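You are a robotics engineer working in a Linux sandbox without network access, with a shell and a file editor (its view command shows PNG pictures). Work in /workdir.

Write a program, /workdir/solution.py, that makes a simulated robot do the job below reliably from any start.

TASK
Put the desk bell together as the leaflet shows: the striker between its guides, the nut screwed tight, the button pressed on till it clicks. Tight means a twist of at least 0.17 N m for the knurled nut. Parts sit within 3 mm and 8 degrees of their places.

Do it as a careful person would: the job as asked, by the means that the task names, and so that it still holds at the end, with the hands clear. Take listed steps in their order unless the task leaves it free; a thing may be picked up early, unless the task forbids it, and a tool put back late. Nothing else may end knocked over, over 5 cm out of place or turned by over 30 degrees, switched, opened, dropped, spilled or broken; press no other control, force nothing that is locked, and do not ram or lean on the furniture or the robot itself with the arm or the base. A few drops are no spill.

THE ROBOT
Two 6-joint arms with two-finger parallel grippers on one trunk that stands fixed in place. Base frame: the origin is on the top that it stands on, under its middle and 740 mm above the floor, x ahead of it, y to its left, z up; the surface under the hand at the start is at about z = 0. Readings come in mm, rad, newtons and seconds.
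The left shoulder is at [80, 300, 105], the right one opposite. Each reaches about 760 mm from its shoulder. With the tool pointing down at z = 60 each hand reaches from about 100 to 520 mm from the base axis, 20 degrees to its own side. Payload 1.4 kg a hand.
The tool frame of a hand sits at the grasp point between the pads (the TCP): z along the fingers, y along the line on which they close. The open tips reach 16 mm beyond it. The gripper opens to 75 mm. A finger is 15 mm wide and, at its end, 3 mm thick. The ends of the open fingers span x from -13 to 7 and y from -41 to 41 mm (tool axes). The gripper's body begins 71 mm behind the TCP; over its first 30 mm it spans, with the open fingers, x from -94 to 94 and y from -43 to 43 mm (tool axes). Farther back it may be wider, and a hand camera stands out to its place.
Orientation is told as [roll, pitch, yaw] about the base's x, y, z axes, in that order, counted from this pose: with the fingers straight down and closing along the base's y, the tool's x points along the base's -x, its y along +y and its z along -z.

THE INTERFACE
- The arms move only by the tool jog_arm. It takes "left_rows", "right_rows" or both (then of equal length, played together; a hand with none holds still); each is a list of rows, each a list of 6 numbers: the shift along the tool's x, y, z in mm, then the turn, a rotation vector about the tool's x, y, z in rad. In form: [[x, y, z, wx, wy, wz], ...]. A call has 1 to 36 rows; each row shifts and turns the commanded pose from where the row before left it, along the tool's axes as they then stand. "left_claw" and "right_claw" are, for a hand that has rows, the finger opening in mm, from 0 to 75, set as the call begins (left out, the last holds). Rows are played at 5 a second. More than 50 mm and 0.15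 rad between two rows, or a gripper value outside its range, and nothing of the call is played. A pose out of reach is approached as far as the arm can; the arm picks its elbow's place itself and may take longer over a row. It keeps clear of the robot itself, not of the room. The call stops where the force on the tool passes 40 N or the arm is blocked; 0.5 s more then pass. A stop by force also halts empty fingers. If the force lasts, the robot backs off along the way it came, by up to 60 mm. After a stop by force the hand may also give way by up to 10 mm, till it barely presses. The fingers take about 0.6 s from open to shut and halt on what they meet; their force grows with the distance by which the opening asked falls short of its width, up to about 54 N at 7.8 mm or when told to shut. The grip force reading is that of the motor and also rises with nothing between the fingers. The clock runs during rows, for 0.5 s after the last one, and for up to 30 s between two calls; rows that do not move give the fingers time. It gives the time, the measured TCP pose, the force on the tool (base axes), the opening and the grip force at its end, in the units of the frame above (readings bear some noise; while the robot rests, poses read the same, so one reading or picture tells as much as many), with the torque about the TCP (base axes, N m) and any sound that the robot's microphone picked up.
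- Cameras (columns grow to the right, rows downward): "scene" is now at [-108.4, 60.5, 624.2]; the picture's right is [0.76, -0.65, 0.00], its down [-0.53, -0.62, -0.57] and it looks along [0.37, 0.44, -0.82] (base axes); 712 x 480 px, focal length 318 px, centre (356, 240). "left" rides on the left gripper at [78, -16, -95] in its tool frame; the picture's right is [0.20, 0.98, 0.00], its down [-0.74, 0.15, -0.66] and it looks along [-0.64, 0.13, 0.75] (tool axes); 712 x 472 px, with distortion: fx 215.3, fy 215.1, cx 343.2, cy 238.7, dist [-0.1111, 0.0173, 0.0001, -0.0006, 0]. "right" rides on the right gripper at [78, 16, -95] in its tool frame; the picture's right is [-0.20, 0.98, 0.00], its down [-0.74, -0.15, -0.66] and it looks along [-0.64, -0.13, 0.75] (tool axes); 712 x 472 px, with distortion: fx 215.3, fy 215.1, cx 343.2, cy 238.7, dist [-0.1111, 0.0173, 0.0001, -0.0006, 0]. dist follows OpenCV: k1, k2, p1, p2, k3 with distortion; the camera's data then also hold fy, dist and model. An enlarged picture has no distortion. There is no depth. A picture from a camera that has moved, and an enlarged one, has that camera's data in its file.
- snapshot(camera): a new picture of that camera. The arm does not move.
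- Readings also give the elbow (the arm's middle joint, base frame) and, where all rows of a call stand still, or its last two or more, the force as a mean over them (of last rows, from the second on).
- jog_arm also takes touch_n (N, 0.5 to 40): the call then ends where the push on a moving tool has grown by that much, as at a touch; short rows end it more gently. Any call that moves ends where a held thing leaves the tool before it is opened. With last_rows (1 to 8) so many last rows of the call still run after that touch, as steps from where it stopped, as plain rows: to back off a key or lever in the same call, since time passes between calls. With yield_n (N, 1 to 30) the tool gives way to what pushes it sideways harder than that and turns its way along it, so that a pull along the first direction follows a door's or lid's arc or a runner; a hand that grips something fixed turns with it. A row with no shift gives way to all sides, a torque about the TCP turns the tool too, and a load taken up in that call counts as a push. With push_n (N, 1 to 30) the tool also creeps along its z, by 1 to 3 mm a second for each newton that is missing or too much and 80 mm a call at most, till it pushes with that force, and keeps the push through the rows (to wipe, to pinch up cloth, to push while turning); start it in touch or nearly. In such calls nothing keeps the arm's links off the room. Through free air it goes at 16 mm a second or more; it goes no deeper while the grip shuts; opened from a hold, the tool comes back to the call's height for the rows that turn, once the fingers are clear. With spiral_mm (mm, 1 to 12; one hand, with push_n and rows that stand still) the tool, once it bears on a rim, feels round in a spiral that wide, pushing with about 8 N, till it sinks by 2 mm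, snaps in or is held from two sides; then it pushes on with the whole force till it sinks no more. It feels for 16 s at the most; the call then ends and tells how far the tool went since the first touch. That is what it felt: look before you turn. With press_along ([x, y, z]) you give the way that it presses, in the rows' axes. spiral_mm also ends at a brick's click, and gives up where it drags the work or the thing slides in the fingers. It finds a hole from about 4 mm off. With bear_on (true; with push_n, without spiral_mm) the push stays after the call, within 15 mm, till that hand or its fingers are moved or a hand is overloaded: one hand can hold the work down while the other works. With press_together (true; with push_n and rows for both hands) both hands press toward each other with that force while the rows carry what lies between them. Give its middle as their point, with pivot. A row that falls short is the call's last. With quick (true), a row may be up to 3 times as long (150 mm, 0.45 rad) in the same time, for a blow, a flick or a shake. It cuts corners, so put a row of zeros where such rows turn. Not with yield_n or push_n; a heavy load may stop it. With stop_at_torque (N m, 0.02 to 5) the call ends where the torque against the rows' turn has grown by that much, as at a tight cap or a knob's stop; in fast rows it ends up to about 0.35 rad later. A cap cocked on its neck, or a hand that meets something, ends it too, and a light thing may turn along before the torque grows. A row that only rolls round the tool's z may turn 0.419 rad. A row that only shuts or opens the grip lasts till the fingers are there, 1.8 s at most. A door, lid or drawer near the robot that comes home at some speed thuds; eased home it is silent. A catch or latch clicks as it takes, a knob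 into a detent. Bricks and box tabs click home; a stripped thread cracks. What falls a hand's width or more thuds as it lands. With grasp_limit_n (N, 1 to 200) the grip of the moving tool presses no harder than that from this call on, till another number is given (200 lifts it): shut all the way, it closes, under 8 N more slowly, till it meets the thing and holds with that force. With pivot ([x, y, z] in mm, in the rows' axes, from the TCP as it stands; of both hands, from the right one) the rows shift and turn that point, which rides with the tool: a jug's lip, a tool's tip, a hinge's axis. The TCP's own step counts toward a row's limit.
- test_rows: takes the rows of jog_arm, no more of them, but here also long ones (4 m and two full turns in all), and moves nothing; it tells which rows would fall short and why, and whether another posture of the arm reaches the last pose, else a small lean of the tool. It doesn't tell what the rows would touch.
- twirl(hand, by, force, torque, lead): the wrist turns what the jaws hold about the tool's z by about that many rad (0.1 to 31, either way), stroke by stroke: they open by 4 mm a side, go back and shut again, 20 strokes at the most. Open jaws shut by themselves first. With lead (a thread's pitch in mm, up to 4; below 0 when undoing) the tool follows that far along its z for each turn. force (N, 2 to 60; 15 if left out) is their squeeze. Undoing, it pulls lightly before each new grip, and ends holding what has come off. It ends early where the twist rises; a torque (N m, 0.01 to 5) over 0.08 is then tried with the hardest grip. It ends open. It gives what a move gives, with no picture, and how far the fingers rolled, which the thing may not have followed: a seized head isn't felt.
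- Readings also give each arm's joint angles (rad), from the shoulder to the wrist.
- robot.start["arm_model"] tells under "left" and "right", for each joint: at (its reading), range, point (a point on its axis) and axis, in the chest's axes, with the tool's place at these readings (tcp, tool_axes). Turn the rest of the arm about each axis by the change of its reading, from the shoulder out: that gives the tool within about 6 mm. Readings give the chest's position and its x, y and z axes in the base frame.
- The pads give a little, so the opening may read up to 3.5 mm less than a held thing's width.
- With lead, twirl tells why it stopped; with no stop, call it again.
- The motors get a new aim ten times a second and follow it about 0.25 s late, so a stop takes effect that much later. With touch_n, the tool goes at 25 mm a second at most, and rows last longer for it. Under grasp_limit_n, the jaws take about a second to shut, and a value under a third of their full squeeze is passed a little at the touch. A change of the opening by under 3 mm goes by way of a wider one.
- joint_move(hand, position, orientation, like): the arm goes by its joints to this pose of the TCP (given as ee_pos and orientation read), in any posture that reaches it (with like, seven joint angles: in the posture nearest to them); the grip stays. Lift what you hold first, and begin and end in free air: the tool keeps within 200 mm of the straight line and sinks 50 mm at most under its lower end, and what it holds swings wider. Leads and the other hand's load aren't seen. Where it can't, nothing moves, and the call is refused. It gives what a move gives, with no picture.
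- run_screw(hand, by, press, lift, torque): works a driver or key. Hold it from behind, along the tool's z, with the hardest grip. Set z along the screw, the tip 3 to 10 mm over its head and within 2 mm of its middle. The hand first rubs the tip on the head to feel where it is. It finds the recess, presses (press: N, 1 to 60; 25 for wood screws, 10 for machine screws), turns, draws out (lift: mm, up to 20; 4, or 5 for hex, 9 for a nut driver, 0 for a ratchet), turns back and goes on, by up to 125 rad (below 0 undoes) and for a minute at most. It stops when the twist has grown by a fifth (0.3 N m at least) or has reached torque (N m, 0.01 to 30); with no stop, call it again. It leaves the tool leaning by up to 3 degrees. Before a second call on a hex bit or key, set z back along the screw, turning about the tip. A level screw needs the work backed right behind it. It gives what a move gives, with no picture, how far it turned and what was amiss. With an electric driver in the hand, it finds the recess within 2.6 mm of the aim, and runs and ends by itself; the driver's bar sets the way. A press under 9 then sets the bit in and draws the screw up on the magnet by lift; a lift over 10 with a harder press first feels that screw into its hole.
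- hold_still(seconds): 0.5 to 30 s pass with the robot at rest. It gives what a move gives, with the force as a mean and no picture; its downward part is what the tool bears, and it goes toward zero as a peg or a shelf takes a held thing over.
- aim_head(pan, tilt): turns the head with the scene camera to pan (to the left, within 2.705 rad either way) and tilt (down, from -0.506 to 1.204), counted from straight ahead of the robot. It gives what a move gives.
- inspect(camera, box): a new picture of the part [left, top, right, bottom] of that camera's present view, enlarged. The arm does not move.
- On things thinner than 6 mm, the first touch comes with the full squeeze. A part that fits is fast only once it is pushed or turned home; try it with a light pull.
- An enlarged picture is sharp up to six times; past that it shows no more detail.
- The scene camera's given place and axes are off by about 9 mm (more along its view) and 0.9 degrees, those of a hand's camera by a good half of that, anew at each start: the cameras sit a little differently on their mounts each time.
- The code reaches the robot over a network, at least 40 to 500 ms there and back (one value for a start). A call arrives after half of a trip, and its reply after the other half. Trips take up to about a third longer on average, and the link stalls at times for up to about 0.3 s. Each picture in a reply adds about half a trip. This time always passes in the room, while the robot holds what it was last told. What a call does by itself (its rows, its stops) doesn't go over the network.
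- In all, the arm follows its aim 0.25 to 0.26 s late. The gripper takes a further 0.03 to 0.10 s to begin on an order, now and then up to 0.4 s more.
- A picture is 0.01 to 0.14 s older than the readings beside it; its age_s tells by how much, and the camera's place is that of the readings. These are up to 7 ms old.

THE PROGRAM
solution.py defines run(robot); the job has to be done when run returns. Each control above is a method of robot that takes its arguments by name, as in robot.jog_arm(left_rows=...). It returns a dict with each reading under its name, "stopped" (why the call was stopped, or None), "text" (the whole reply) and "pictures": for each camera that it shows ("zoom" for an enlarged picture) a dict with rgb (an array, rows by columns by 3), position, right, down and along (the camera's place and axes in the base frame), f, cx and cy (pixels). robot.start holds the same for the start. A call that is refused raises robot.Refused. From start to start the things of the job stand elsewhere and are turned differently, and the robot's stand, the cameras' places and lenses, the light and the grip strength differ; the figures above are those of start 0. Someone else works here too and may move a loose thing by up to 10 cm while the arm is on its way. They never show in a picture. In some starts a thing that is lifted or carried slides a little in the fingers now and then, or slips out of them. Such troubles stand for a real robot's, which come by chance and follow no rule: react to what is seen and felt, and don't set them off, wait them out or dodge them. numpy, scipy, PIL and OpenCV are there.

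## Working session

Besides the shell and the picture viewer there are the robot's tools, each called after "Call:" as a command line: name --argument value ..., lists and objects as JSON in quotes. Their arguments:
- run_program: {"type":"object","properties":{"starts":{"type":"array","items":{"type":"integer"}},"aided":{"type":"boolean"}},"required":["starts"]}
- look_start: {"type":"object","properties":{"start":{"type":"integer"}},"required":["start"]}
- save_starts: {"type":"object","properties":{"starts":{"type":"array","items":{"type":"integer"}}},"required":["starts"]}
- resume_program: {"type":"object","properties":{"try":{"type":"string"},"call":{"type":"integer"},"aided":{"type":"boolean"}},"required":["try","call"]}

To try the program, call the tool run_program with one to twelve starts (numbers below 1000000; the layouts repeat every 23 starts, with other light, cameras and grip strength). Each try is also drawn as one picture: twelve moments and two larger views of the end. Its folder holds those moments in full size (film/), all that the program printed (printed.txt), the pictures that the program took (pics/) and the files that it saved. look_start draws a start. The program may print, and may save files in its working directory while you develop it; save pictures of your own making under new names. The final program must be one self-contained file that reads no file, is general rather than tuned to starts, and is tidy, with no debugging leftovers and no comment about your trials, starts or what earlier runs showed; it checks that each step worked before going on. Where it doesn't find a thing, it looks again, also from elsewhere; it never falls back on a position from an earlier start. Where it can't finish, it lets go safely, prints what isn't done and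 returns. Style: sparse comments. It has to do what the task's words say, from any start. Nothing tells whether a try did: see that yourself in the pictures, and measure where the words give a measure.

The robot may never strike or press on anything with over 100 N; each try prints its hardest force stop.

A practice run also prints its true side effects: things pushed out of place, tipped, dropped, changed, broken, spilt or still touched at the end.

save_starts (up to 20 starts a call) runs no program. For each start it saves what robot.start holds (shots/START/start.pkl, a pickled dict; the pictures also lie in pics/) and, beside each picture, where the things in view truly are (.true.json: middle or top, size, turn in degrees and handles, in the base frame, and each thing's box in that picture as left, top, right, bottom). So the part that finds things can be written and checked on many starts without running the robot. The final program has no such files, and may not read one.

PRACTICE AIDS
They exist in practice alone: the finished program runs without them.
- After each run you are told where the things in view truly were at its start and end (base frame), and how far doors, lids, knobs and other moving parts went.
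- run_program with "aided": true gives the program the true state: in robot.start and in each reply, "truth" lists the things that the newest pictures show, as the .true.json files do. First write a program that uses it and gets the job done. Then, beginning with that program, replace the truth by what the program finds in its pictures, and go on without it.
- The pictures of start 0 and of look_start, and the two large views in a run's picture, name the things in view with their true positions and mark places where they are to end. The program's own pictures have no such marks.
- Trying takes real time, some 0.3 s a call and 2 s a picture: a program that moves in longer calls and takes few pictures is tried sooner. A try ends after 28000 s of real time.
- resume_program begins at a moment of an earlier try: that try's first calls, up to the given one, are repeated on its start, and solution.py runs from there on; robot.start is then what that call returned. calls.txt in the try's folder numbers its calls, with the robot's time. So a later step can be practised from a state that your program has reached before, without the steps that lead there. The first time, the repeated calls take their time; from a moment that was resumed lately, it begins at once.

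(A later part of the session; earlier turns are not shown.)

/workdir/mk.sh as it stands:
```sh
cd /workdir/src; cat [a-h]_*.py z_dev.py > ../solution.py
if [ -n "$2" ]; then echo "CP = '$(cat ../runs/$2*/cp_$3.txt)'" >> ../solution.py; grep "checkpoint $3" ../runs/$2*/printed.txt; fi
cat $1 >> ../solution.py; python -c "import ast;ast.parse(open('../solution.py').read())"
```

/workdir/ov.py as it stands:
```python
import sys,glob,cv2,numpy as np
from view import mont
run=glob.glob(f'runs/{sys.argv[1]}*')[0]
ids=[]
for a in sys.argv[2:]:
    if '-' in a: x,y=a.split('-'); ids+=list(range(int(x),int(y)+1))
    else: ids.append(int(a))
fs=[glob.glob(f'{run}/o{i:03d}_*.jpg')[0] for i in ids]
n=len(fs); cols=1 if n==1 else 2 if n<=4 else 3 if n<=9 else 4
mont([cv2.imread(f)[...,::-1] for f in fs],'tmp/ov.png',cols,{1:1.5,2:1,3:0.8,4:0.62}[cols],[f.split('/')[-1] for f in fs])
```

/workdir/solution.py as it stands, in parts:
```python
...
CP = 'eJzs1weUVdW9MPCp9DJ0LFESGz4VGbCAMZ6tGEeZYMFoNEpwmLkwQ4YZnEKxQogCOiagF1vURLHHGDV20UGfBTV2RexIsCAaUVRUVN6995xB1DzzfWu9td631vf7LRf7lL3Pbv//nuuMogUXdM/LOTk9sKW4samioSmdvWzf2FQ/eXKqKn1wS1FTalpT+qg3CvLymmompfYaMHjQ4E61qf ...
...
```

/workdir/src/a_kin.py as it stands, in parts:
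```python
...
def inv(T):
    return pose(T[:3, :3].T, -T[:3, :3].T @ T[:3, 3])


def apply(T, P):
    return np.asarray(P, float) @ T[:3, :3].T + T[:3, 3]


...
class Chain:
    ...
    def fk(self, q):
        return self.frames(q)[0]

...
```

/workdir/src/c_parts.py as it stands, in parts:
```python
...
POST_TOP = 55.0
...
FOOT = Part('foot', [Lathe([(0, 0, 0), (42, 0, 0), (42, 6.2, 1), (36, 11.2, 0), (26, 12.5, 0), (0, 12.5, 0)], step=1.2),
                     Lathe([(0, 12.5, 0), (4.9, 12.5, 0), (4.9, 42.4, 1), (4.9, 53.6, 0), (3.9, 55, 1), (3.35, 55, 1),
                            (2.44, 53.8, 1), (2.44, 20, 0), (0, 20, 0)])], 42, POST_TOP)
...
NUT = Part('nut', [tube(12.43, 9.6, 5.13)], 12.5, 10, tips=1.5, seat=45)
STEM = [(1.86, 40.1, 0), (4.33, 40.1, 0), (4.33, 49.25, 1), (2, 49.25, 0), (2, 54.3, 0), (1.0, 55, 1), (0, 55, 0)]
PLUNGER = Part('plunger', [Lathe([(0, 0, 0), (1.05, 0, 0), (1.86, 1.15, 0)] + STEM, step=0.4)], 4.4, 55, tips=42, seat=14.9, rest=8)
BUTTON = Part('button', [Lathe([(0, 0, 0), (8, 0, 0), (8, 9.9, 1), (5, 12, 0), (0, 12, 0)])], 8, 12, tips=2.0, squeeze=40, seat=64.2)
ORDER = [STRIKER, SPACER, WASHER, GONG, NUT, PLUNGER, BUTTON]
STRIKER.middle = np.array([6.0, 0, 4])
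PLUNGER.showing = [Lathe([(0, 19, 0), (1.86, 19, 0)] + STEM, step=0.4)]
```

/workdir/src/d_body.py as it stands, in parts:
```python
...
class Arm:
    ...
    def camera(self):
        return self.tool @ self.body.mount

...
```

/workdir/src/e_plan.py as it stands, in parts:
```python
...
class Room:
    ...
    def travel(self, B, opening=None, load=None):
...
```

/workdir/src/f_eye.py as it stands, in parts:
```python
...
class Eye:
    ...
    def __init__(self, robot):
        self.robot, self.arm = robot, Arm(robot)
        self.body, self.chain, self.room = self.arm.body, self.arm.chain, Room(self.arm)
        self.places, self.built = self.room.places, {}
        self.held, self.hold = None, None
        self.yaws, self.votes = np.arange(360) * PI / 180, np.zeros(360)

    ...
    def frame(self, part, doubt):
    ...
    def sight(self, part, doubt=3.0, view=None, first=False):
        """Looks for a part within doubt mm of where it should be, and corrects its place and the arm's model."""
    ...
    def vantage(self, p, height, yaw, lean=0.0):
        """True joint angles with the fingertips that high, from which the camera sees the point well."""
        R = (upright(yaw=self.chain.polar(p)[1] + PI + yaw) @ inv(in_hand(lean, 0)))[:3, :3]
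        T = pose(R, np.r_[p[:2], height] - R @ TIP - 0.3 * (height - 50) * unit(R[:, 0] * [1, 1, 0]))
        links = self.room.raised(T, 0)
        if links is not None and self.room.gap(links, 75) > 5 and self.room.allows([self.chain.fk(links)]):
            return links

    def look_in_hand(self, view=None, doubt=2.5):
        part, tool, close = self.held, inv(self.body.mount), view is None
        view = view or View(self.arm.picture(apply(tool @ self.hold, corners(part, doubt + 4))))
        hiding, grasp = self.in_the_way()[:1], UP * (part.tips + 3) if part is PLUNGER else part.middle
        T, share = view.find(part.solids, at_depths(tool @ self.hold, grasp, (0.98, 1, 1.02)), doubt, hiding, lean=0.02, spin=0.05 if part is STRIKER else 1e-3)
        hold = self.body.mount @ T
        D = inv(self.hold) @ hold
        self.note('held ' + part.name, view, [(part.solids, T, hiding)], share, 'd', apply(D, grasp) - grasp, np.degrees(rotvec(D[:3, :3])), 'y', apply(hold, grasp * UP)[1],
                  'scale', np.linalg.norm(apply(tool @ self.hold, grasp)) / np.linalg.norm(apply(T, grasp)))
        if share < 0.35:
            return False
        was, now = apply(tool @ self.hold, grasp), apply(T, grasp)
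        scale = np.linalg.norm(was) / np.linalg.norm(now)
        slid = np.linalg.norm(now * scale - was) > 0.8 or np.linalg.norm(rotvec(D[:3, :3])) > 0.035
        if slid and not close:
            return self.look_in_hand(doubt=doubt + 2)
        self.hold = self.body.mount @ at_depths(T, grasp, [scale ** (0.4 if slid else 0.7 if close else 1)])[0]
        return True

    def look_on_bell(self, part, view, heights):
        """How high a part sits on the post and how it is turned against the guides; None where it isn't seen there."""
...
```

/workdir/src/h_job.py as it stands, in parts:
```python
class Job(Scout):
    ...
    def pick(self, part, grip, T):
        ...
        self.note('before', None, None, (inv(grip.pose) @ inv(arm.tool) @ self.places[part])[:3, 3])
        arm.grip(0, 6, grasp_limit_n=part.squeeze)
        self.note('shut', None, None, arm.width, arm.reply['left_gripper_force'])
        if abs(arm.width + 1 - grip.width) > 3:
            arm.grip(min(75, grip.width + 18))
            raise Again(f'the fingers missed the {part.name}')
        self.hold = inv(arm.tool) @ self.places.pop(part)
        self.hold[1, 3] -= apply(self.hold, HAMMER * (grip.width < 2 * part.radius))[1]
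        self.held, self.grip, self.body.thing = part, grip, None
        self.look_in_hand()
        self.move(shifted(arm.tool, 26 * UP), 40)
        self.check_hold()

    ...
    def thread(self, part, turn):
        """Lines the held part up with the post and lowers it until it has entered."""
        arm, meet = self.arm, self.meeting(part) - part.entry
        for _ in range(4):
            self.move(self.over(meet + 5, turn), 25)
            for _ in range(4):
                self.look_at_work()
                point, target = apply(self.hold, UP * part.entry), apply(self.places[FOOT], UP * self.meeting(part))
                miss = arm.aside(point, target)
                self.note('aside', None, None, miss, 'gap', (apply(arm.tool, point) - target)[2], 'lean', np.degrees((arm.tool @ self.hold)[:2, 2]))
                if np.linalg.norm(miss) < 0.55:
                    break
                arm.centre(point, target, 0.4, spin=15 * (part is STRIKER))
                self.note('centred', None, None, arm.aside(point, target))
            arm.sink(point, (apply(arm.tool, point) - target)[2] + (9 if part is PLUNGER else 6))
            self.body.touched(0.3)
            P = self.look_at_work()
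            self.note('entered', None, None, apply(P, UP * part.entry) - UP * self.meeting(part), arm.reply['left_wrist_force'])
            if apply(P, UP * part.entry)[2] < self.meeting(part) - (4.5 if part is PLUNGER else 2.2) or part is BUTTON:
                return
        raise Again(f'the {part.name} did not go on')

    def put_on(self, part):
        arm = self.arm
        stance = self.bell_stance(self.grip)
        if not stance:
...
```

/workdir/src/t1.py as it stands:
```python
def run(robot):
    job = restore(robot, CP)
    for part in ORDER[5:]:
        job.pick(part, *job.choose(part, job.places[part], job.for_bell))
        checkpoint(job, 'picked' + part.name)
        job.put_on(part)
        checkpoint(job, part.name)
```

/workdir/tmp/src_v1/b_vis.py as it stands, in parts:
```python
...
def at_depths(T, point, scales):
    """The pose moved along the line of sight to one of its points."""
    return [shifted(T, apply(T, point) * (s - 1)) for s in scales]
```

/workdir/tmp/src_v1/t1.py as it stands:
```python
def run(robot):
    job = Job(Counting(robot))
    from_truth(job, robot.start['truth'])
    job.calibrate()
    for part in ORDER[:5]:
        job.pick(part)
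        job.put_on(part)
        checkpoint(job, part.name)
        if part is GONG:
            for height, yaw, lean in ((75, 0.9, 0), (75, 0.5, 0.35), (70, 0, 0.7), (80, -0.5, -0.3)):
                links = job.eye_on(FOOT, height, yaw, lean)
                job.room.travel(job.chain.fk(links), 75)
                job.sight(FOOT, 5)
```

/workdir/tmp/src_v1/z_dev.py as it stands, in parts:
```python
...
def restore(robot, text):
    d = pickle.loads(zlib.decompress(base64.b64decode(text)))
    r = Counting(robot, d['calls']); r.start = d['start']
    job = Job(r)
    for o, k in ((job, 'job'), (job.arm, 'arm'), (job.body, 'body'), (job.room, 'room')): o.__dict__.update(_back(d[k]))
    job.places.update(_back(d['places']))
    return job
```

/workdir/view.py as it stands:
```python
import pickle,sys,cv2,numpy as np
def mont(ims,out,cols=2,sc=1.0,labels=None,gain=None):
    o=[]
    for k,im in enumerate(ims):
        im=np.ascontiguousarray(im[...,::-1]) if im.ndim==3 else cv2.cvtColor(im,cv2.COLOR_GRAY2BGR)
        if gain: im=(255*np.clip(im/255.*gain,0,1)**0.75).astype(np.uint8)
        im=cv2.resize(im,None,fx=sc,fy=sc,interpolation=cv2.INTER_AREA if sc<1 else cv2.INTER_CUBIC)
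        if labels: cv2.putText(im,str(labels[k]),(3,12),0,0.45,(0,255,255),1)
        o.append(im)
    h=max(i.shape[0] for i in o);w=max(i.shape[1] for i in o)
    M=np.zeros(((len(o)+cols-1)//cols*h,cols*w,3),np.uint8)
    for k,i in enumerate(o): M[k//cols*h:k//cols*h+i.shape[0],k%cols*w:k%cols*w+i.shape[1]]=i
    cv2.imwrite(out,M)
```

View /workdir/tmp/ov.png

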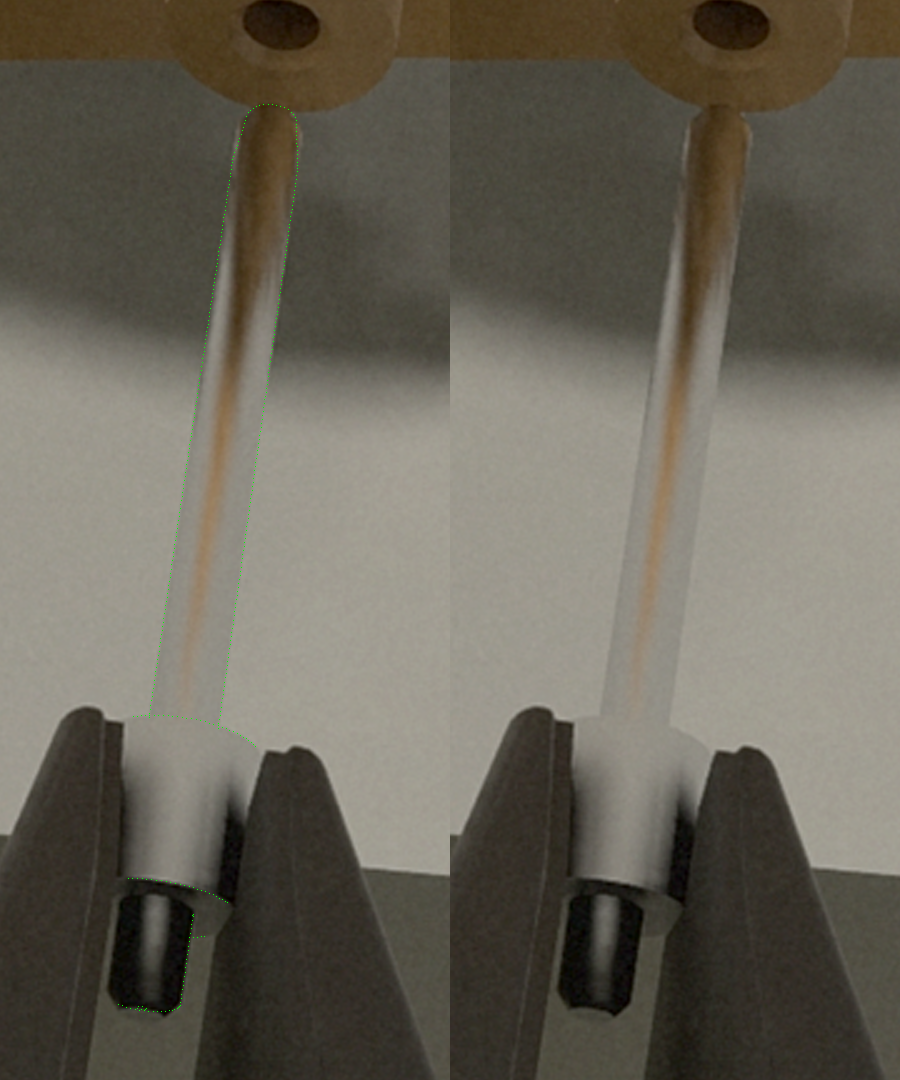

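```bash
cd /workdir && cat > tmp/ed.py <<'E'
def sub(f,a,b,n=1):
    f='/workdir/src/'+f
    s=open(f).read(); assert s.count(a)>=1,(f,a); open(f,'w').write(s.replace(a,b,n))
E
python - <<'E'
import sys; sys.path.insert(0,'/workdir/tmp')
from ed import sub
f='c_parts.py'
sub(f,"[(1.86, 40.1, 0), (4.33, 40.1, 0), (4.33, 49.25, 1), (2, 49.25, 0), (2, 54.3, 0), (1.0, 55, 1), (0, 55, 0)]",
      "[(1.95, 40, 0), (4.5, 40, 0), (4.5, 49.1, 1), (2, 49.1, 0), (2, 54.2, 0), (1.15, 55, 1), (0, 55, 0)]")
sub(f,"(1.05, 0, 0), (1.86, 1.15, 0)] + STEM, step=0.4)], 4.4, 55, tips=42, seat=14.9","(1.1, 0, 0), (1.95, 1, 0)] + STEM, step=0.4)], 4.5, 55, tips=42, seat=15")
sub(f,"seat=64.2","seat=64")
sub(f,"(1.86, 19, 0)","(1.95, 19, 0)")
f='f_eye.py'
sub(f,"""        self.hold = self.body.mount @ at_depths(T, grasp, [scale ** (0.4 if slid else 0.7 if close else 1)])[0]
""","""        self.looks = 1 if slid else min(self.looks + 1, 3)
        self.hold = self.body.mount @ at_depths(T, grasp, [scale ** (self.looks / (self.looks + 1))])[0]
""")
sub(f,"self.held, self.hold = None, None","self.held, self.hold, self.looks = None, None, 0")
f='h_job.py'
sub(f,"self.held, self.grip, self.body.thing = part, grip, None","self.held, self.grip, self.looks, self.body.thing = part, grip, 0, None")
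sub(f,"""or part is BUTTON:
                return
""","""or part is BUTTON:
                return
            if part is PLUNGER:
                eye = apply(inv(self.places[FOOT]), arm.camera[:3, 3])
                deeper = np.clip((eye[2] - POST_TOP + 0.3) / (eye[2] - P[2, 3]), 0.96, 1.04)
                self.hold = self.body.mount @ at_depths(inv(self.body.mount) @ self.hold, np.zeros(3), [deeper])[0]
""")
E
sh mk.sh t1.py 025 tight
```

```text
checkpoint tight after call 341
```

Call:
resume_program --try "025_start0" --call 341 --aided true

```text
start 0: the program ran to its end; ended at 587 s after 110 calls; force stops 0; side effects: none; picture: runs/027_start0/film.png
truly, at the start (base frame, mm): bell foot middle [376.0, 316.0, 28.0], turned -31.0 degrees; bell striker middle [333.0, 417.0, 8.0], turned 178.0 degrees; bell spacer middle [422.0, 439.0, 11.0], turned 176.0 degrees; fibre washer middle [515.0, 464.0, 16.0], turned -131.0 degrees; bell gong middle [199.0, 180.0, 14.0], turned 120.0 degrees; bell plunger middle [581.0, 539.0, 36.0], turned -131.0 degrees; knurled nut middle [257.0, 392.0, 5.0], turned -163.0 degrees; bell button middle [155.0, 297.0, 6.0], turned 129.0 degrees; bell leaflet middle [563.0, 111.0, 133.0], turned -135.0 degrees; bell parts board middle [548.0, 502.0, 13.0], turned -131.0 degrees
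truly, at the end (base frame, mm): bell foot middle [375.0, 316.0, 28.0], turned -39.0 degrees; bell gong middle [375.0, 316.0, 31.0], turned -117.0 degrees; knurled nut middle [375.0, 316.0, 50.0], turned -125.0 degrees; bell button middle [376.0, 316.0, 75.0], turned -179.0 degrees; bell parts board middle [547.0, 502.0, 13.0], turned -131.0 degrees; bell leaflet middle [563.0, 111.0, 133.0], turned -135.0 degrees
9 miss [-1.78 -2.29 -0.98]
 555.0 [22] button 0.823 True [158.82 300.67  -0.06] -129.750 moved [ 0.1   0.22 -0.02] sur 2.585 scale 0.995
 555.0 before [ 1.53  0.67 -1.07]
 557.7 shut 14.600 32.100
 557.7 [23] held button 0.838 d [-0.29  0.09 -0.54] [-0.48 -0.26  0.  ] y 0.113 scale 0.996
 559.4 [24] held button 0.892 d [-0.1  -0.02 -0.25] [0.03 0.25 0.  ] y 0.088 scale 0.998
checkpoint pickedbutton after call 427
 564.4 [25] held button 0.759 d [0.33 0.21 1.69] [-0.32 -0.13 -0.  ] y -0.082 scale 1.014
 564.4 [26] foot 0.558 True [380.65 319.12   0.01] -31.664 moved [-0.59 -0.6   0.18] sur 0.073 scale 1.001
 566.7 [27] held button 0.830 d [ 0.03 -0.02 -0.29] [-0.21 -0.14 -0.  ] y 0.089 scale 0.998
 566.7 [28] foot 0.510 True [381.22 319.47   0.17] -31.664 moved [0.56 0.35 0.16] sur 24.343 scale 1.009
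 566.7 aside [-0.   -0.76] gap 5.074 lean [-0.01  0.09]
 569.8 centred [0.32 0.18]
 569.8 [29] held button 0.765 d [-0.08 -0.04 -0.44] [-0.08 -0.08  0.  ] y 0.097 scale 0.996
 569.8 [30] foot 0.444 True [379.94 318.8   -0.05] -31.664 moved [-1.28 -0.67 -0.23] sur 2.383 scale 0.998
 569.8 aside [-1.   -0.59] gap 5.561 lean [0.14 0.19]
 572.0 centred [ 0.15 -0.23]
 572.0 [31] held button 0.792 d [-0.09 -0.05 -0.24] [ 0.   -0.04 -0.  ] y 0.098 scale 0.998
 572.0 [32] foot 0.585 True [380.06 318.72  -0.07] -31.664 moved [ 0.13 -0.08 -0.02] sur 1.784 scale 0.999
 572.0 aside [ 0.34 -0.33] gap 5.910 lean [-0.2   0.09]
 574.3 [33] held button 0.922 d [-0.09 -0.04 -0.39] [-0.03  0.   -0.  ] y 0.106 scale 0.997
 574.3 [34] foot 0.488 True [380.46 318.97   0.04] -31.664 moved [0.4  0.25 0.12] sur 13.036 scale 1.008
 574.3 entered [-0.68  0.08 -3.14] [-2.4, -1.5, 2.0]
 576.3 press 5 [0.1, -0.7, 2.9] [-0.21 -0.16 66.66] []
 577.4 press 10 [0.8, -0.1, 7.6] [-1.03  1.02 66.15] []
 578.4 press 15 [0.7, -0.1, 13.1] [-1.13  1.2  65.53] []
 579.5 press 20 [0.2, -0.5, 17.4] [-1.3   1.14 64.92] []
 580.5 press 25 [1.6, 0.5, 21.0] [-3.05  0.55 62.04] []
 581.5 press 30 [2.3, -0.7, 23.4] [-4.44  1.45 52.93] []
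 582.8 [35] held button 0.549 d [0.58 0.13 0.45] [ 0.11  0.81 -0.  ] y -0.016 scale 1.005
 582.8 [36] foot 0.609 True [377.73 319.74  -0.08] -31.664 moved [-2.72  0.77 -0.12] sur 27.653 scale 0.997
 582.8 seated [ 0.09  2.01 57.28] 64 [1.1, 0.1, 2.0]
 586.3 [37] foot 0.500 True [380.64 319.84  -0.04] -31.664 moved [2.91 0.1  0.05] sur 0.941 scale 0.999
 586.3 [38] on bell button 0.905 [ 0.1   0.88 67.43] [ 0.01  0.73 67.43] [-1.05  0.65 -0.  ]
checkpoint button after call 451
```

```bash
cd /workdir && head -42 runs/027_start0/printed.txt | cut -c1-200; python ov.py 027 16 17 30 33 36 38
```

```text
 495.4 grip plunger 0.620 9.000 [-0.43  0.82  0.99  0.72  1.59  0.03]
 499.7 [1] plunger 0.796 True [582.8  545.33   8.03] -153.500 moved [1.8  6.33 0.03] sur 1.483 scale 1.006
 501.4 [2] plunger 0.774 True [582.33 544.98   8.06] -153.500 moved [-0.47 -0.34  0.03] sur 1.840 scale 1.005
 502.9 [3] plunger 0.758 True [582.4  544.57   8.06] -153.500 moved [ 0.07 -0.41  0.  ] sur 3.091 scale 1.002
 502.9 miss [-0.3  -0.57  0.45]
 502.9 [4] plunger 0.776 True [582.28 544.51   8.06] -153.500 moved [-0.12 -0.07  0.  ] sur 3.595 scale 1.002
 502.9 before [0.73 0.39 0.38]
 506.5 shut 7.500 35.200
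 506.5 [5] held plunger 0.587 d [-0.44  0.04  0.79] [ 0.19 -0.33  0.  ] y -0.021 scale 0.999
 508.2 [6] held plunger 0.709 d [-0.35 -0.03 -0.08] [-0.14  0.59 -0.  ] y 0.004 scale 0.997
checkpoint pickedplunger after call 352
 514.8 [7] held plunger 0.729 d [-2.6  -0.4  -1.09] [ 0.43 -0.25  0.  ] y 0.387 scale 0.978
 514.8 [8] foot 0.604 True [379.91 319.71  -0.11] -31.664 moved [0.08 0.66 0.22] sur 5.904 scale 0.997
 517.0 [9] held plunger 0.742 d [-2.04 -0.23 -0.74] [-0.02 -0.26  0.  ] y 0.376 scale 0.983
 517.0 [10] foot 0.594 True [380.35 320.08  -0.13] -31.664 moved [ 0.44  0.37 -0.02] sur 16.738 scale 1.000
 517.0 aside [2.08 0.82] gap 3.847 lean [ 0.28 -0.13]
 518.9 centred [-0.07 -0.24]
 518.9 [11] held plunger 0.701 d [-1.6  -0.23 -0.59] [0.13 0.01 0.  ] y 0.418 scale 0.987
 518.9 [12] foot 0.600 True [380.44 320.09  -0.14] -31.664 moved [ 0.1   0.01 -0.01] sur 3.455 scale 1.000
 518.9 aside [0.06 0.45] gap 3.851 lean [-0.45 -0.3 ]
 521.1 [13] held plunger 0.716 d [-1.97 -0.23 -0.7 ] [-0.07  0.04  0.  ] y 0.499 scale 0.984
 521.1 [14] foot 0.613 True [380.64 319.89  -0.15] -31.664 moved [ 0.2  -0.2  -0.01] sur 2.502 scale 0.998
 521.1 entered [ 0.68 -1.13 -6.65] [-0.9, -1.4, 1.5]
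 523.9 [15] held plunger 0.447 d [-2.4  -0.21 -0.8 ] [-0.12 -0.03  0.  ] y 0.529 scale 0.981
 523.9 [16] foot 0.556 True [381.14 319.6   -0.19] -31.664 moved [ 0.5  -0.29 -0.04] sur 2.446 scale 0.998
 523.9 seated [ 1.75 -0.52 19.01] 15 [4.7, 0.1, 2.5]
 527.2 [17] foot 0.524 True [381.24 319.72  -0.17] -31.664 moved [0.1  0.12 0.02] sur 2.303 scale 1.001
 527.2 [18] on bell plunger 0.683 [ 0.16  0.32 19.77] [-1.41  1.38 20.68] [ 0.29 -0.22 -0.  ]
checkpoint plunger after call 365
 527.2 grip button -0.300 16 [-0.42 -0.18  2.53  1.06  1.44  0.44]
 543.8 [19] button 0.834 True [158.55 300.33  -0.01] -129.750 moved [ 3.55  3.33 -0.01] sur 0.296 scale 0.996
 545.5 [20] button 0.807 True [158.72 300.52  -0.02] -129.750 moved [ 0.17  0.19 -0.01] sur 0.481 scale 0.998
 547.0 [21] button 0.813 True [158.71 300.45  -0.04] -129.750 moved [-0.01 -0.07 -0.02] sur 0.514 scale 0.996
 547.0 miss [-3.17 -1.67 -5.03]
 551.9 miss [-1.78 -2.29 -0.98]
 555.0 [22] button 0.823 True [158.82 300.67  -0.06] -129.750 moved [ 0.1   0.22 -0.02] sur 2.585 scale 0.995
 555.0 before [ 1.53  0.67 -1.07]
 557.7 shut 14.600 32.100
 557.7 [23] held button 0.838 d [-0.29  0.09 -0.54] [-0.48 -0.26  0.  ] y 0.113 scale 0.996
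 559.4 [24] held button 0.892 d [-0.1  -0.02 -0.25] [0.03 0.25 0.  ] y 0.088 scale 0.998
checkpoint pickedbutton after call 427
 564.4 [25] held button 0.759 d [0.33 0.21 1.69] [-0.32 -0.13 -0.  ] y -0.082 scale 1.014
```

View /workdir/tmp/ov.png

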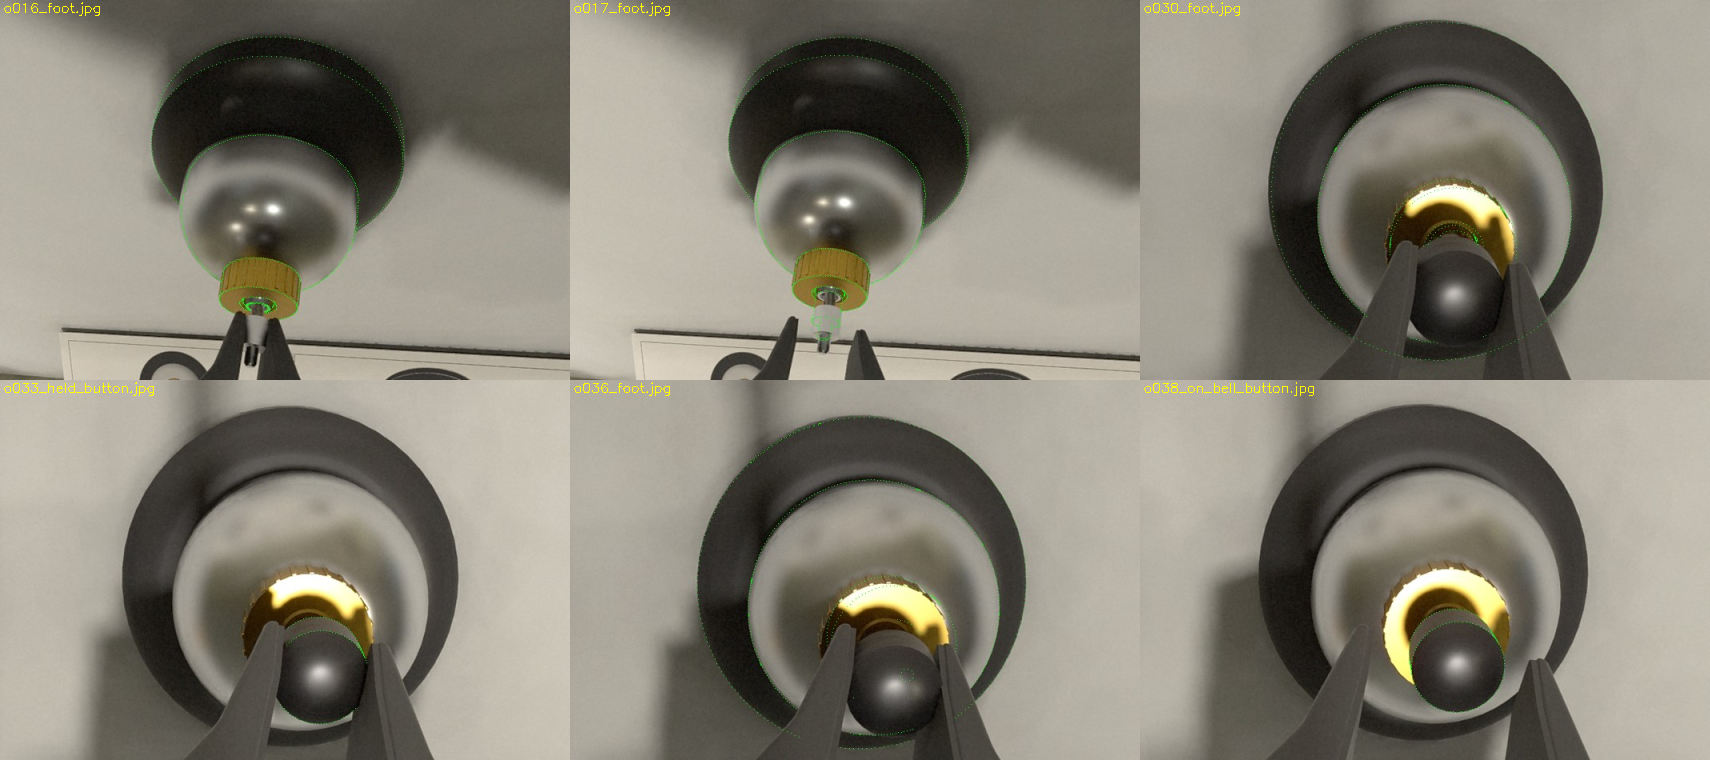

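```bash
cd /workdir && cat > src/t5.py <<'E'
def run(robot):
    job = restore(robot, CP)
    r = job.robot._r
    orig = r.jog_arm
    class W:
        def __getattr__(s, n):
            f = getattr(r, n)
            if n != 'jog_arm': return f
            def g(**k):
                x = f(**k)
                extra = {a: b for a, b in x.items() if not a.startswith(('left', 'right', 'chest', 'head', 'time', 'text', 'pictures', 'truth'))}
                print('    ', x['time'], x['left_ee_pos'], x['left_wrist_force'], x['left_grip_width'], extra, [l for l in x['text'].split('\n') if not l.startswith(('left', 'right', 'chest', 'head', 'time'))])
                return x
            return g
    job.robot._r = W()
    job.put_on(BUTTON)
    print(job.arm.heard)
    links = job.vantage(job.places[FOOT][:3, 3], 100, 0, 0.6)
    job.room.travel(job.chain.fk(links), 75)
    v = job.frame(FOOT, 3)
    job.sight(FOOT, 3, v)
    job.look_on_bell(BUTTON, v, np.arange(62, 78, 2))
    print(r.snapshot(camera='left')['truth'])
E
sh mk.sh t5.py 027 pickedbutton; ls start0/pics pics tmp | head -60
```

```text
checkpoint pickedbutton after call 427
pics:

start0/pics:
000_left.json
000_left.png
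000_right.json
000_right.png
000_scene.json
000_scene.png

tmp:
a.png
cal.pkl
ed.py
fr.py
j0.npz
j2.npz
m.png
m0.png
m1.png
m14.png
m19.png
m2.png
ov.png
p.py
pl.py
reach.py
src_v1
t.py
v1.py
way.py
```

Call:
resume_program --try "027_start0" --call 427 --aided true

```text
start 0: the program ran to its end; ended at 604 s after 38 calls; force stops 0; side effects: none; picture: runs/028_start0/film.png
truly, at the start (base frame, mm): bell foot middle [376.0, 316.0, 28.0], turned -31.0 degrees; bell striker middle [333.0, 417.0, 8.0], turned 178.0 degrees; bell spacer middle [422.0, 439.0, 11.0], turned 176.0 degrees; fibre washer middle [515.0, 464.0, 16.0], turned -131.0 degrees; bell gong middle [199.0, 180.0, 14.0], turned 120.0 degrees; bell plunger middle [581.0, 539.0, 36.0], turned -131.0 degrees; knurled nut middle [257.0, 392.0, 5.0], turned -163.0 degrees; bell button middle [155.0, 297.0, 6.0], turned 129.0 degrees; bell leaflet middle [563.0, 111.0, 133.0], turned -135.0 degrees; bell parts board middle [548.0, 502.0, 13.0], turned -131.0 degrees
truly, at the end (base frame, mm): bell foot middle [376.0, 316.0, 28.0], turned -39.0 degrees; bell gong middle [375.0, 316.0, 31.0], turned -117.0 degrees; bell plunger middle [376.0, 315.0, 48.0], turned 135.0 degrees; knurled nut middle [376.0, 316.0, 50.0], turned -125.0 degrees; bell button middle [376.0, 315.0, 75.0], turned 173.0 degrees; bell leaflet middle [563.0, 111.0, 133.0], turned -135.0 degrees; bell parts board middle [547.0, 502.0, 13.0], turned -131.0 degrees
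1.09  0.23 -0.02] sur 19.827 scale 1.000
 593.2 seated [ 0.13  1.92 57.28] 64 [0.3, 0.1, 2.5]
     595.4 [377.5, 321.5, 78.7] [-1.1, 0.0, -0.4] 25.8 {'stopped': None} []
     596.6 [380.7, 322.3, 97.3] [-0.7, -0.6, -3.5] 25.8 {'stopped': None} []
 596.6 [15] foot 0.437 True [378.24 318.71  -0.02] -31.664 moved [0.65 0.31 0.01] sur 15.297 scale 1.000
 596.6 [16] on bell button 0.901 [ 0.06  0.2  65.07] [ 0.69 -0.05 67.44] [-0.29  0.33 -0.  ]
time: 596.6
left_ee_pos: [380.7, 322.3, 97.3]
left_orientation: [0.04, 0.321, 1.813]
left_wrist_force: [-0.7, -0.6, -3.5]
left_ft_torque: [0.01, -0.04, 0.03]
left_grip_width: 25.8
left_gripper_force: 0.0
left_joint angles: [-0.363, 0.244, 0.0, 1.752, 1.227, 1.257, 1.431]
left_elbow: [137.9, 330.1, 361.0]
right_ee_pos: [304.9, -248.0, 301.7]
right_orientation: [0.346, -0.995, -0.19]
right_wrist_force: [0.9, 0.7, -0.3]
right_ft_torque: [0.02, -0.02, -0.01]
right_grip_width: 75.1
right_gripper_force: 0.1
right_joint angles: [0.131, -0.646, 0.0, 1.84, 0.918, 1.497, 0.173]
right_elbow: [-77.9, -318.2, 315.9]
left joints allow a turn about the tool's z of: [3.665, -0.524]
chest position: [-0.2, 0.1, 104.9]
chest axes: [[1.0, 0.0, 0.0], [0.0, 1.0, 0.0], [0.0, 0.0, 1.0]]
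head pan, tilt: [0.866, 0.958]
     602.8 [387.1, 314.7, 115.5] [4.6, 0.8, 2.1] 74.8 {'stopped': None} []
 602.8 [17] foot 0.602 True [378.84 318.93  -0.04] -31.664 moved [ 0.61  0.22 -0.03] sur 5.026 scale 0.997
 602.8 [18] on bell button 0.825 [ 0.26 -0.28 68.77] [ 2.24  1.58 66.85] [ 0.16 -0.18 -0.  ]
[{'name': 'bell foot', 'centre': [376.0, 316.0, 28.0], 'size': [84.0, 84.0, 55.0], 'yaw': -39.0, 'tilt': 0, 'foot_top_z': [0.0, 55.0]}, {'name': 'bell gong', 'centre': [375.0, 316.0, 31.0], 'size': [58.0, 58.0, 28.0], 'yaw': -117.0, 'tilt': 0, 'foot_top_z': [17.0, 45.0]}, {'name': 'bell plunger', 'centre': [376.0, 315.0, 48.0], 'size': [9.0, 9.0, 55.0], 'yaw': 135.0, 'tilt': 0, 'foot_top_z': [20.0, 75.0]}, {'name': 'knurled nut', 'centre': [376.0, 316.0, 50.0], 'size': [25.0, 24.0, 10.0], 'yaw': -125.0, 'tilt': 0, 'foot_top_z': [45.0, 54.0]}, {'name': 'bell button', 'centre': [376.0, 315.0, 75.0], 'size': [16.0, 16.0, 12.0], 'yaw': 173.0, 'tilt': 0, 'foot_top_z': [69.0, 81.0]}, {'name': 'bell leaflet', 'centre': [563.0, 111.0, 133.0], 'size': [420.0, 193.0, 265.0], 'yaw': -135.0, 'tilt': 0, 'foot_top_z': [0.0, 265.0]}, {'name': 'bell parts board', 'centre': [547.0, 502.0, 13.0], 'size': [150.0, 60.0, 26.0], 'yaw': -131.0, 'tilt': 0, 'foot_top_z': [0.0, 26.0]}]
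```

```bash
cd /workdir && head -50 runs/028_start0/printed.txt | cut -c1-240; python ov.py 028 17 18; ls runs/011_start14/pics | head -50; ls runs/00[2-6]*/pics | head -80
```

```text
     564.4 [379.9, 320.4, 104.5] [-1.0, 0.1, 1.9] 14.6 {'stopped': None} []
 564.4 [1] held button 0.772 d [0.05 0.   0.26] [-0.43 -0.27  0.  ] y 0.072 scale 1.002
 564.4 [2] foot 0.555 True [380.78 319.25   0.01] -31.664 moved [-0.46 -0.46  0.18] sur 0.155 scale 1.000
     566.5 [380.0, 322.7, 97.5] [4.7, 3.5, -0.2] 14.6 {'stopped': None} []
 566.5 [3] held button 0.784 d [ 0.02  0.01 -0.01] [ 0.01 -0.01 -0.  ] y 0.088 scale 1.000
 566.5 [4] foot 0.531 True [380.93 319.42   0.03] -31.664 moved [0.15 0.17 0.01] sur 3.118 scale 1.001
 566.5 aside [-1.12 -3.42] gap 6.560 lean [-0.24 -0.6 ]
     568.4 [378.7, 321.6, 97.2] [-0.9, 0.6, -1.9] 14.6 {'stopped': None} []
     569.4 [378.6, 321.7, 97.3] [-0.1, -0.1, -2.2] 14.6 {'stopped': None} []
     570.5 [378.7, 321.5, 98.1] [-0.2, 0.4, -2.2] 14.6 {'stopped': None} []
     571.5 [378.7, 321.0, 98.4] [1.2, -0.3, -1.3] 14.6 {'stopped': None} []
 571.5 centred [ 0.24 -0.66]
 571.5 [5] held button 0.773 d [0.01 0.04 0.12] [-0.11 -0.12 -0.  ] y 0.048 scale 1.001
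 571.5 [6] foot 0.442 True [380.15 319.05   0.02] -31.664 moved [-0.78 -0.37 -0.01] sur 20.167 scale 1.002
 571.5 aside [-0.82 -1.23] gap 7.513 lean [-0.92 -0.34]
     573.5 [378.6, 320.0, 98.3] [-0.6, -0.1, -2.0] 14.6 {'stopped': None} []
     574.5 [378.1, 320.1, 98.4] [-0.8, -0.3, -1.5] 14.6 {'stopped': None} []
     575.5 [377.4, 319.9, 98.6] [-1.3, -0.4, -1.6] 14.6 {'stopped': None} []
     576.6 [377.8, 319.9, 98.7] [0.0, 1.0, -1.7] 14.6 {'stopped': None} []
 576.6 centred [ 0.04 -0.19]
 576.6 [7] held button 0.777 d [ 0.02 -0.02  0.07] [-0.14  0.06 -0.  ] y 0.083 scale 1.001
 576.6 [8] foot 0.559 True [380.35 318.83   0.03] -31.664 moved [ 0.2  -0.22  0.01] sur 9.580 scale 1.000
 576.6 aside [ 0.54 -0.63] gap 7.738 lean [-1.27 -0.55]
     578.5 [378.1, 319.7, 98.7] [0.6, 1.1, -1.5] 14.6 {'stopped': None} []
     579.6 [378.0, 319.4, 98.8] [-2.2, 1.0, -2.1] 14.6 {'stopped': None} []
 579.6 centred [ 0.35 -0.36]
 579.6 [9] held button 0.777 d [0.03 0.06 0.14] [-0.03 -0.03 -0.  ] y 0.036 scale 1.001
 579.6 [10] foot 0.582 True [377.98 318.5    0.01] -31.664 moved [-2.37 -0.33 -0.02] sur 24.847 scale 1.000
 579.6 aside [-1.54 -0.53] gap 7.687 lean [-1.03 -0.46]
     581.5 [377.0, 319.8, 99.3] [0.5, -0.3, -1.6] 14.6 {'stopped': None} []
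     582.6 [376.7, 319.1, 99.2] [-0.3, -0.4, -1.2] 14.6 {'stopped': None} []
     583.6 [376.2, 319.1, 99.2] [-2.1, -1.0, -1.9] 14.6 {'stopped': None} []
 583.6 centred [ 0.06 -0.09]
     584.9 [377.1, 318.9, 88.5] [-3.0, -1.1, 1.7] 14.6 {'stopped': None, 'heard': 'snap'} ['heard: snap']
 584.9 [11] held button 0.901 d [-0.07 -0.04 -0.44] [-0.11 -0.09  0.  ] y 0.083 scale 0.997
 584.9 [12] foot 0.495 True [378.67 318.17  -0.01] -31.664 moved [ 0.69 -0.34 -0.01] sur 7.284 scale 0.999
 584.9 entered [-0.07  0.07 -2.36] [-3.0, -1.1, 1.7]
     586.8 [377.2, 320.2, 88.0] [-0.7, -0.9, 3.5] 14.6 {'stopped': None} []
 586.8 press 5 [-0.7, -0.9, 3.5] [-0.29  1.1  67.34] []
     587.8 [377.3, 320.6, 87.3] [-0.6, 0.5, 7.0] 14.6 {'stopped': None} []
 587.8 press 10 [-0.6, 0.5, 7.0] [-0.32  1.52 66.86] []
     588.9 [377.1, 321.4, 86.7] [0.2, -0.3, 12.1] 14.6 {'stopped': None} []
 588.9 press 15 [0.2, -0.3, 12.1] [-1.03  2.2  66.27] []
     589.9 [376.8, 321.9, 86.2] [1.2, 0.4, 18.4] 14.6 {'stopped': None} []
 589.9 press 20 [1.2, 0.4, 18.4] [-1.63  2.58 65.74] []
     591.0 [376.4, 322.3, 83.2] [0.1, -0.2, 21.7] 15.0 {'stopped': None} []
 591.0 press 25 [0.1, -0.2, 21.7] [-2.3   2.75 62.74] []
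     592.0 [375.4, 322.8, 74.3] [1.6, 0.4, 22.8] 15.0 {'stopped': None} []
 592.0 press 30 [1.6, 0.4, 22.8] [-3.44  2.42 53.83] []
     593.2 [377.6, 321.4, 78.8] [0.3, 0.1, 2.5] 14.6 {'stopped': None} []
000_left.json
000_left.png
000_right.json
000_right.png
000_scene.json
000_scene.png
006_scene.json
006_scene.png
007_zoom.json
007_zoom.png
008_zoom.json
008_zoom.png
009_zoom.json
009_zoom.png
012_zoom.json
012_zoom.png
015_zoom.json
015_zoom.png
018_zoom.json
018_zoom.png
020_zoom.json
020_zoom.png
023_zoom.json
023_zoom.png
runs/002_start1/pics:
000_left.json
000_left.png
000_right.json
000_right.png
000_scene.json
000_scene.png

runs/004_start0/pics:
000_left.json
000_left.png
000_right.json
000_right.png
000_scene.json
000_scene.png
002_scene.json
002_scene.png
003_zoom.json
003_zoom.png
004_zoom.json
004_zoom.png
005_zoom.json
005_zoom.png
006_zoom.json
006_zoom.png
007_zoom.json
007_zoom.png
008_zoom.json
008_zoom.png
009_zoom.json
009_zoom.png
010_zoom.json
010_zoom.png

runs/005_start0/pics:
000_left.json
000_left.png
000_right.json
000_right.png
000_scene.json
000_scene.png
054_zoom.json
054_zoom.png
055_left.json
055_left.png
057_zoom.json
057_zoom.png

runs/006_start0/pics:
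000_left.json
000_left.png
000_right.json
000_right.png
000_scene.json
000_scene.png

runs/006_start2/pics:
000_left.json
000_left.png
000_right.json
000_right.png
000_scene.json
000_scene.png
```

View /workdir/tmp/ov.png

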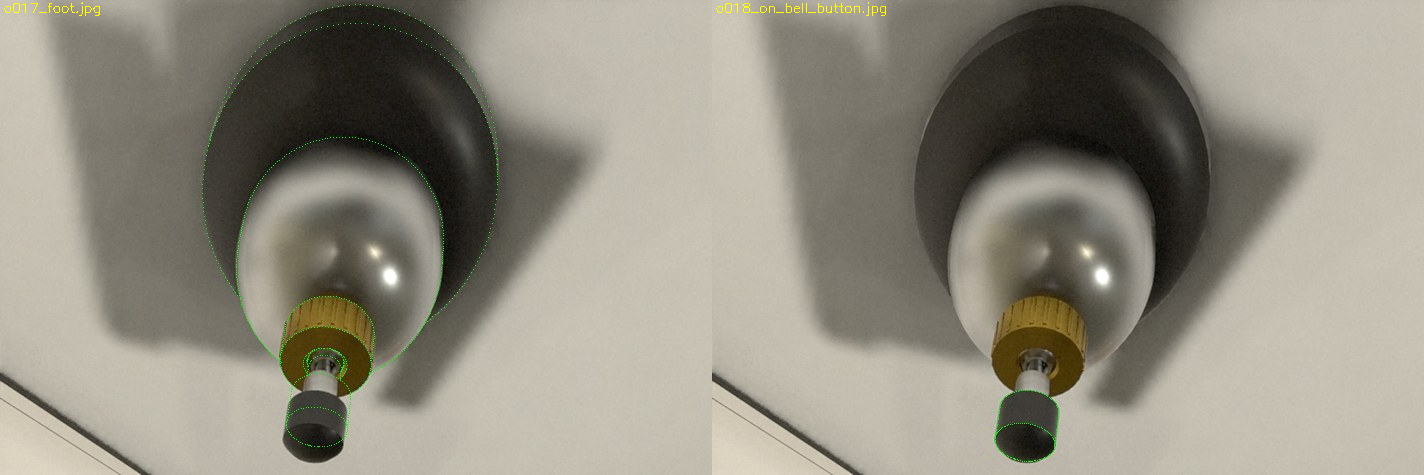

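```bash
cd /workdir && python ov.py 028 4 6 8 10
```

```text
(no output)
```

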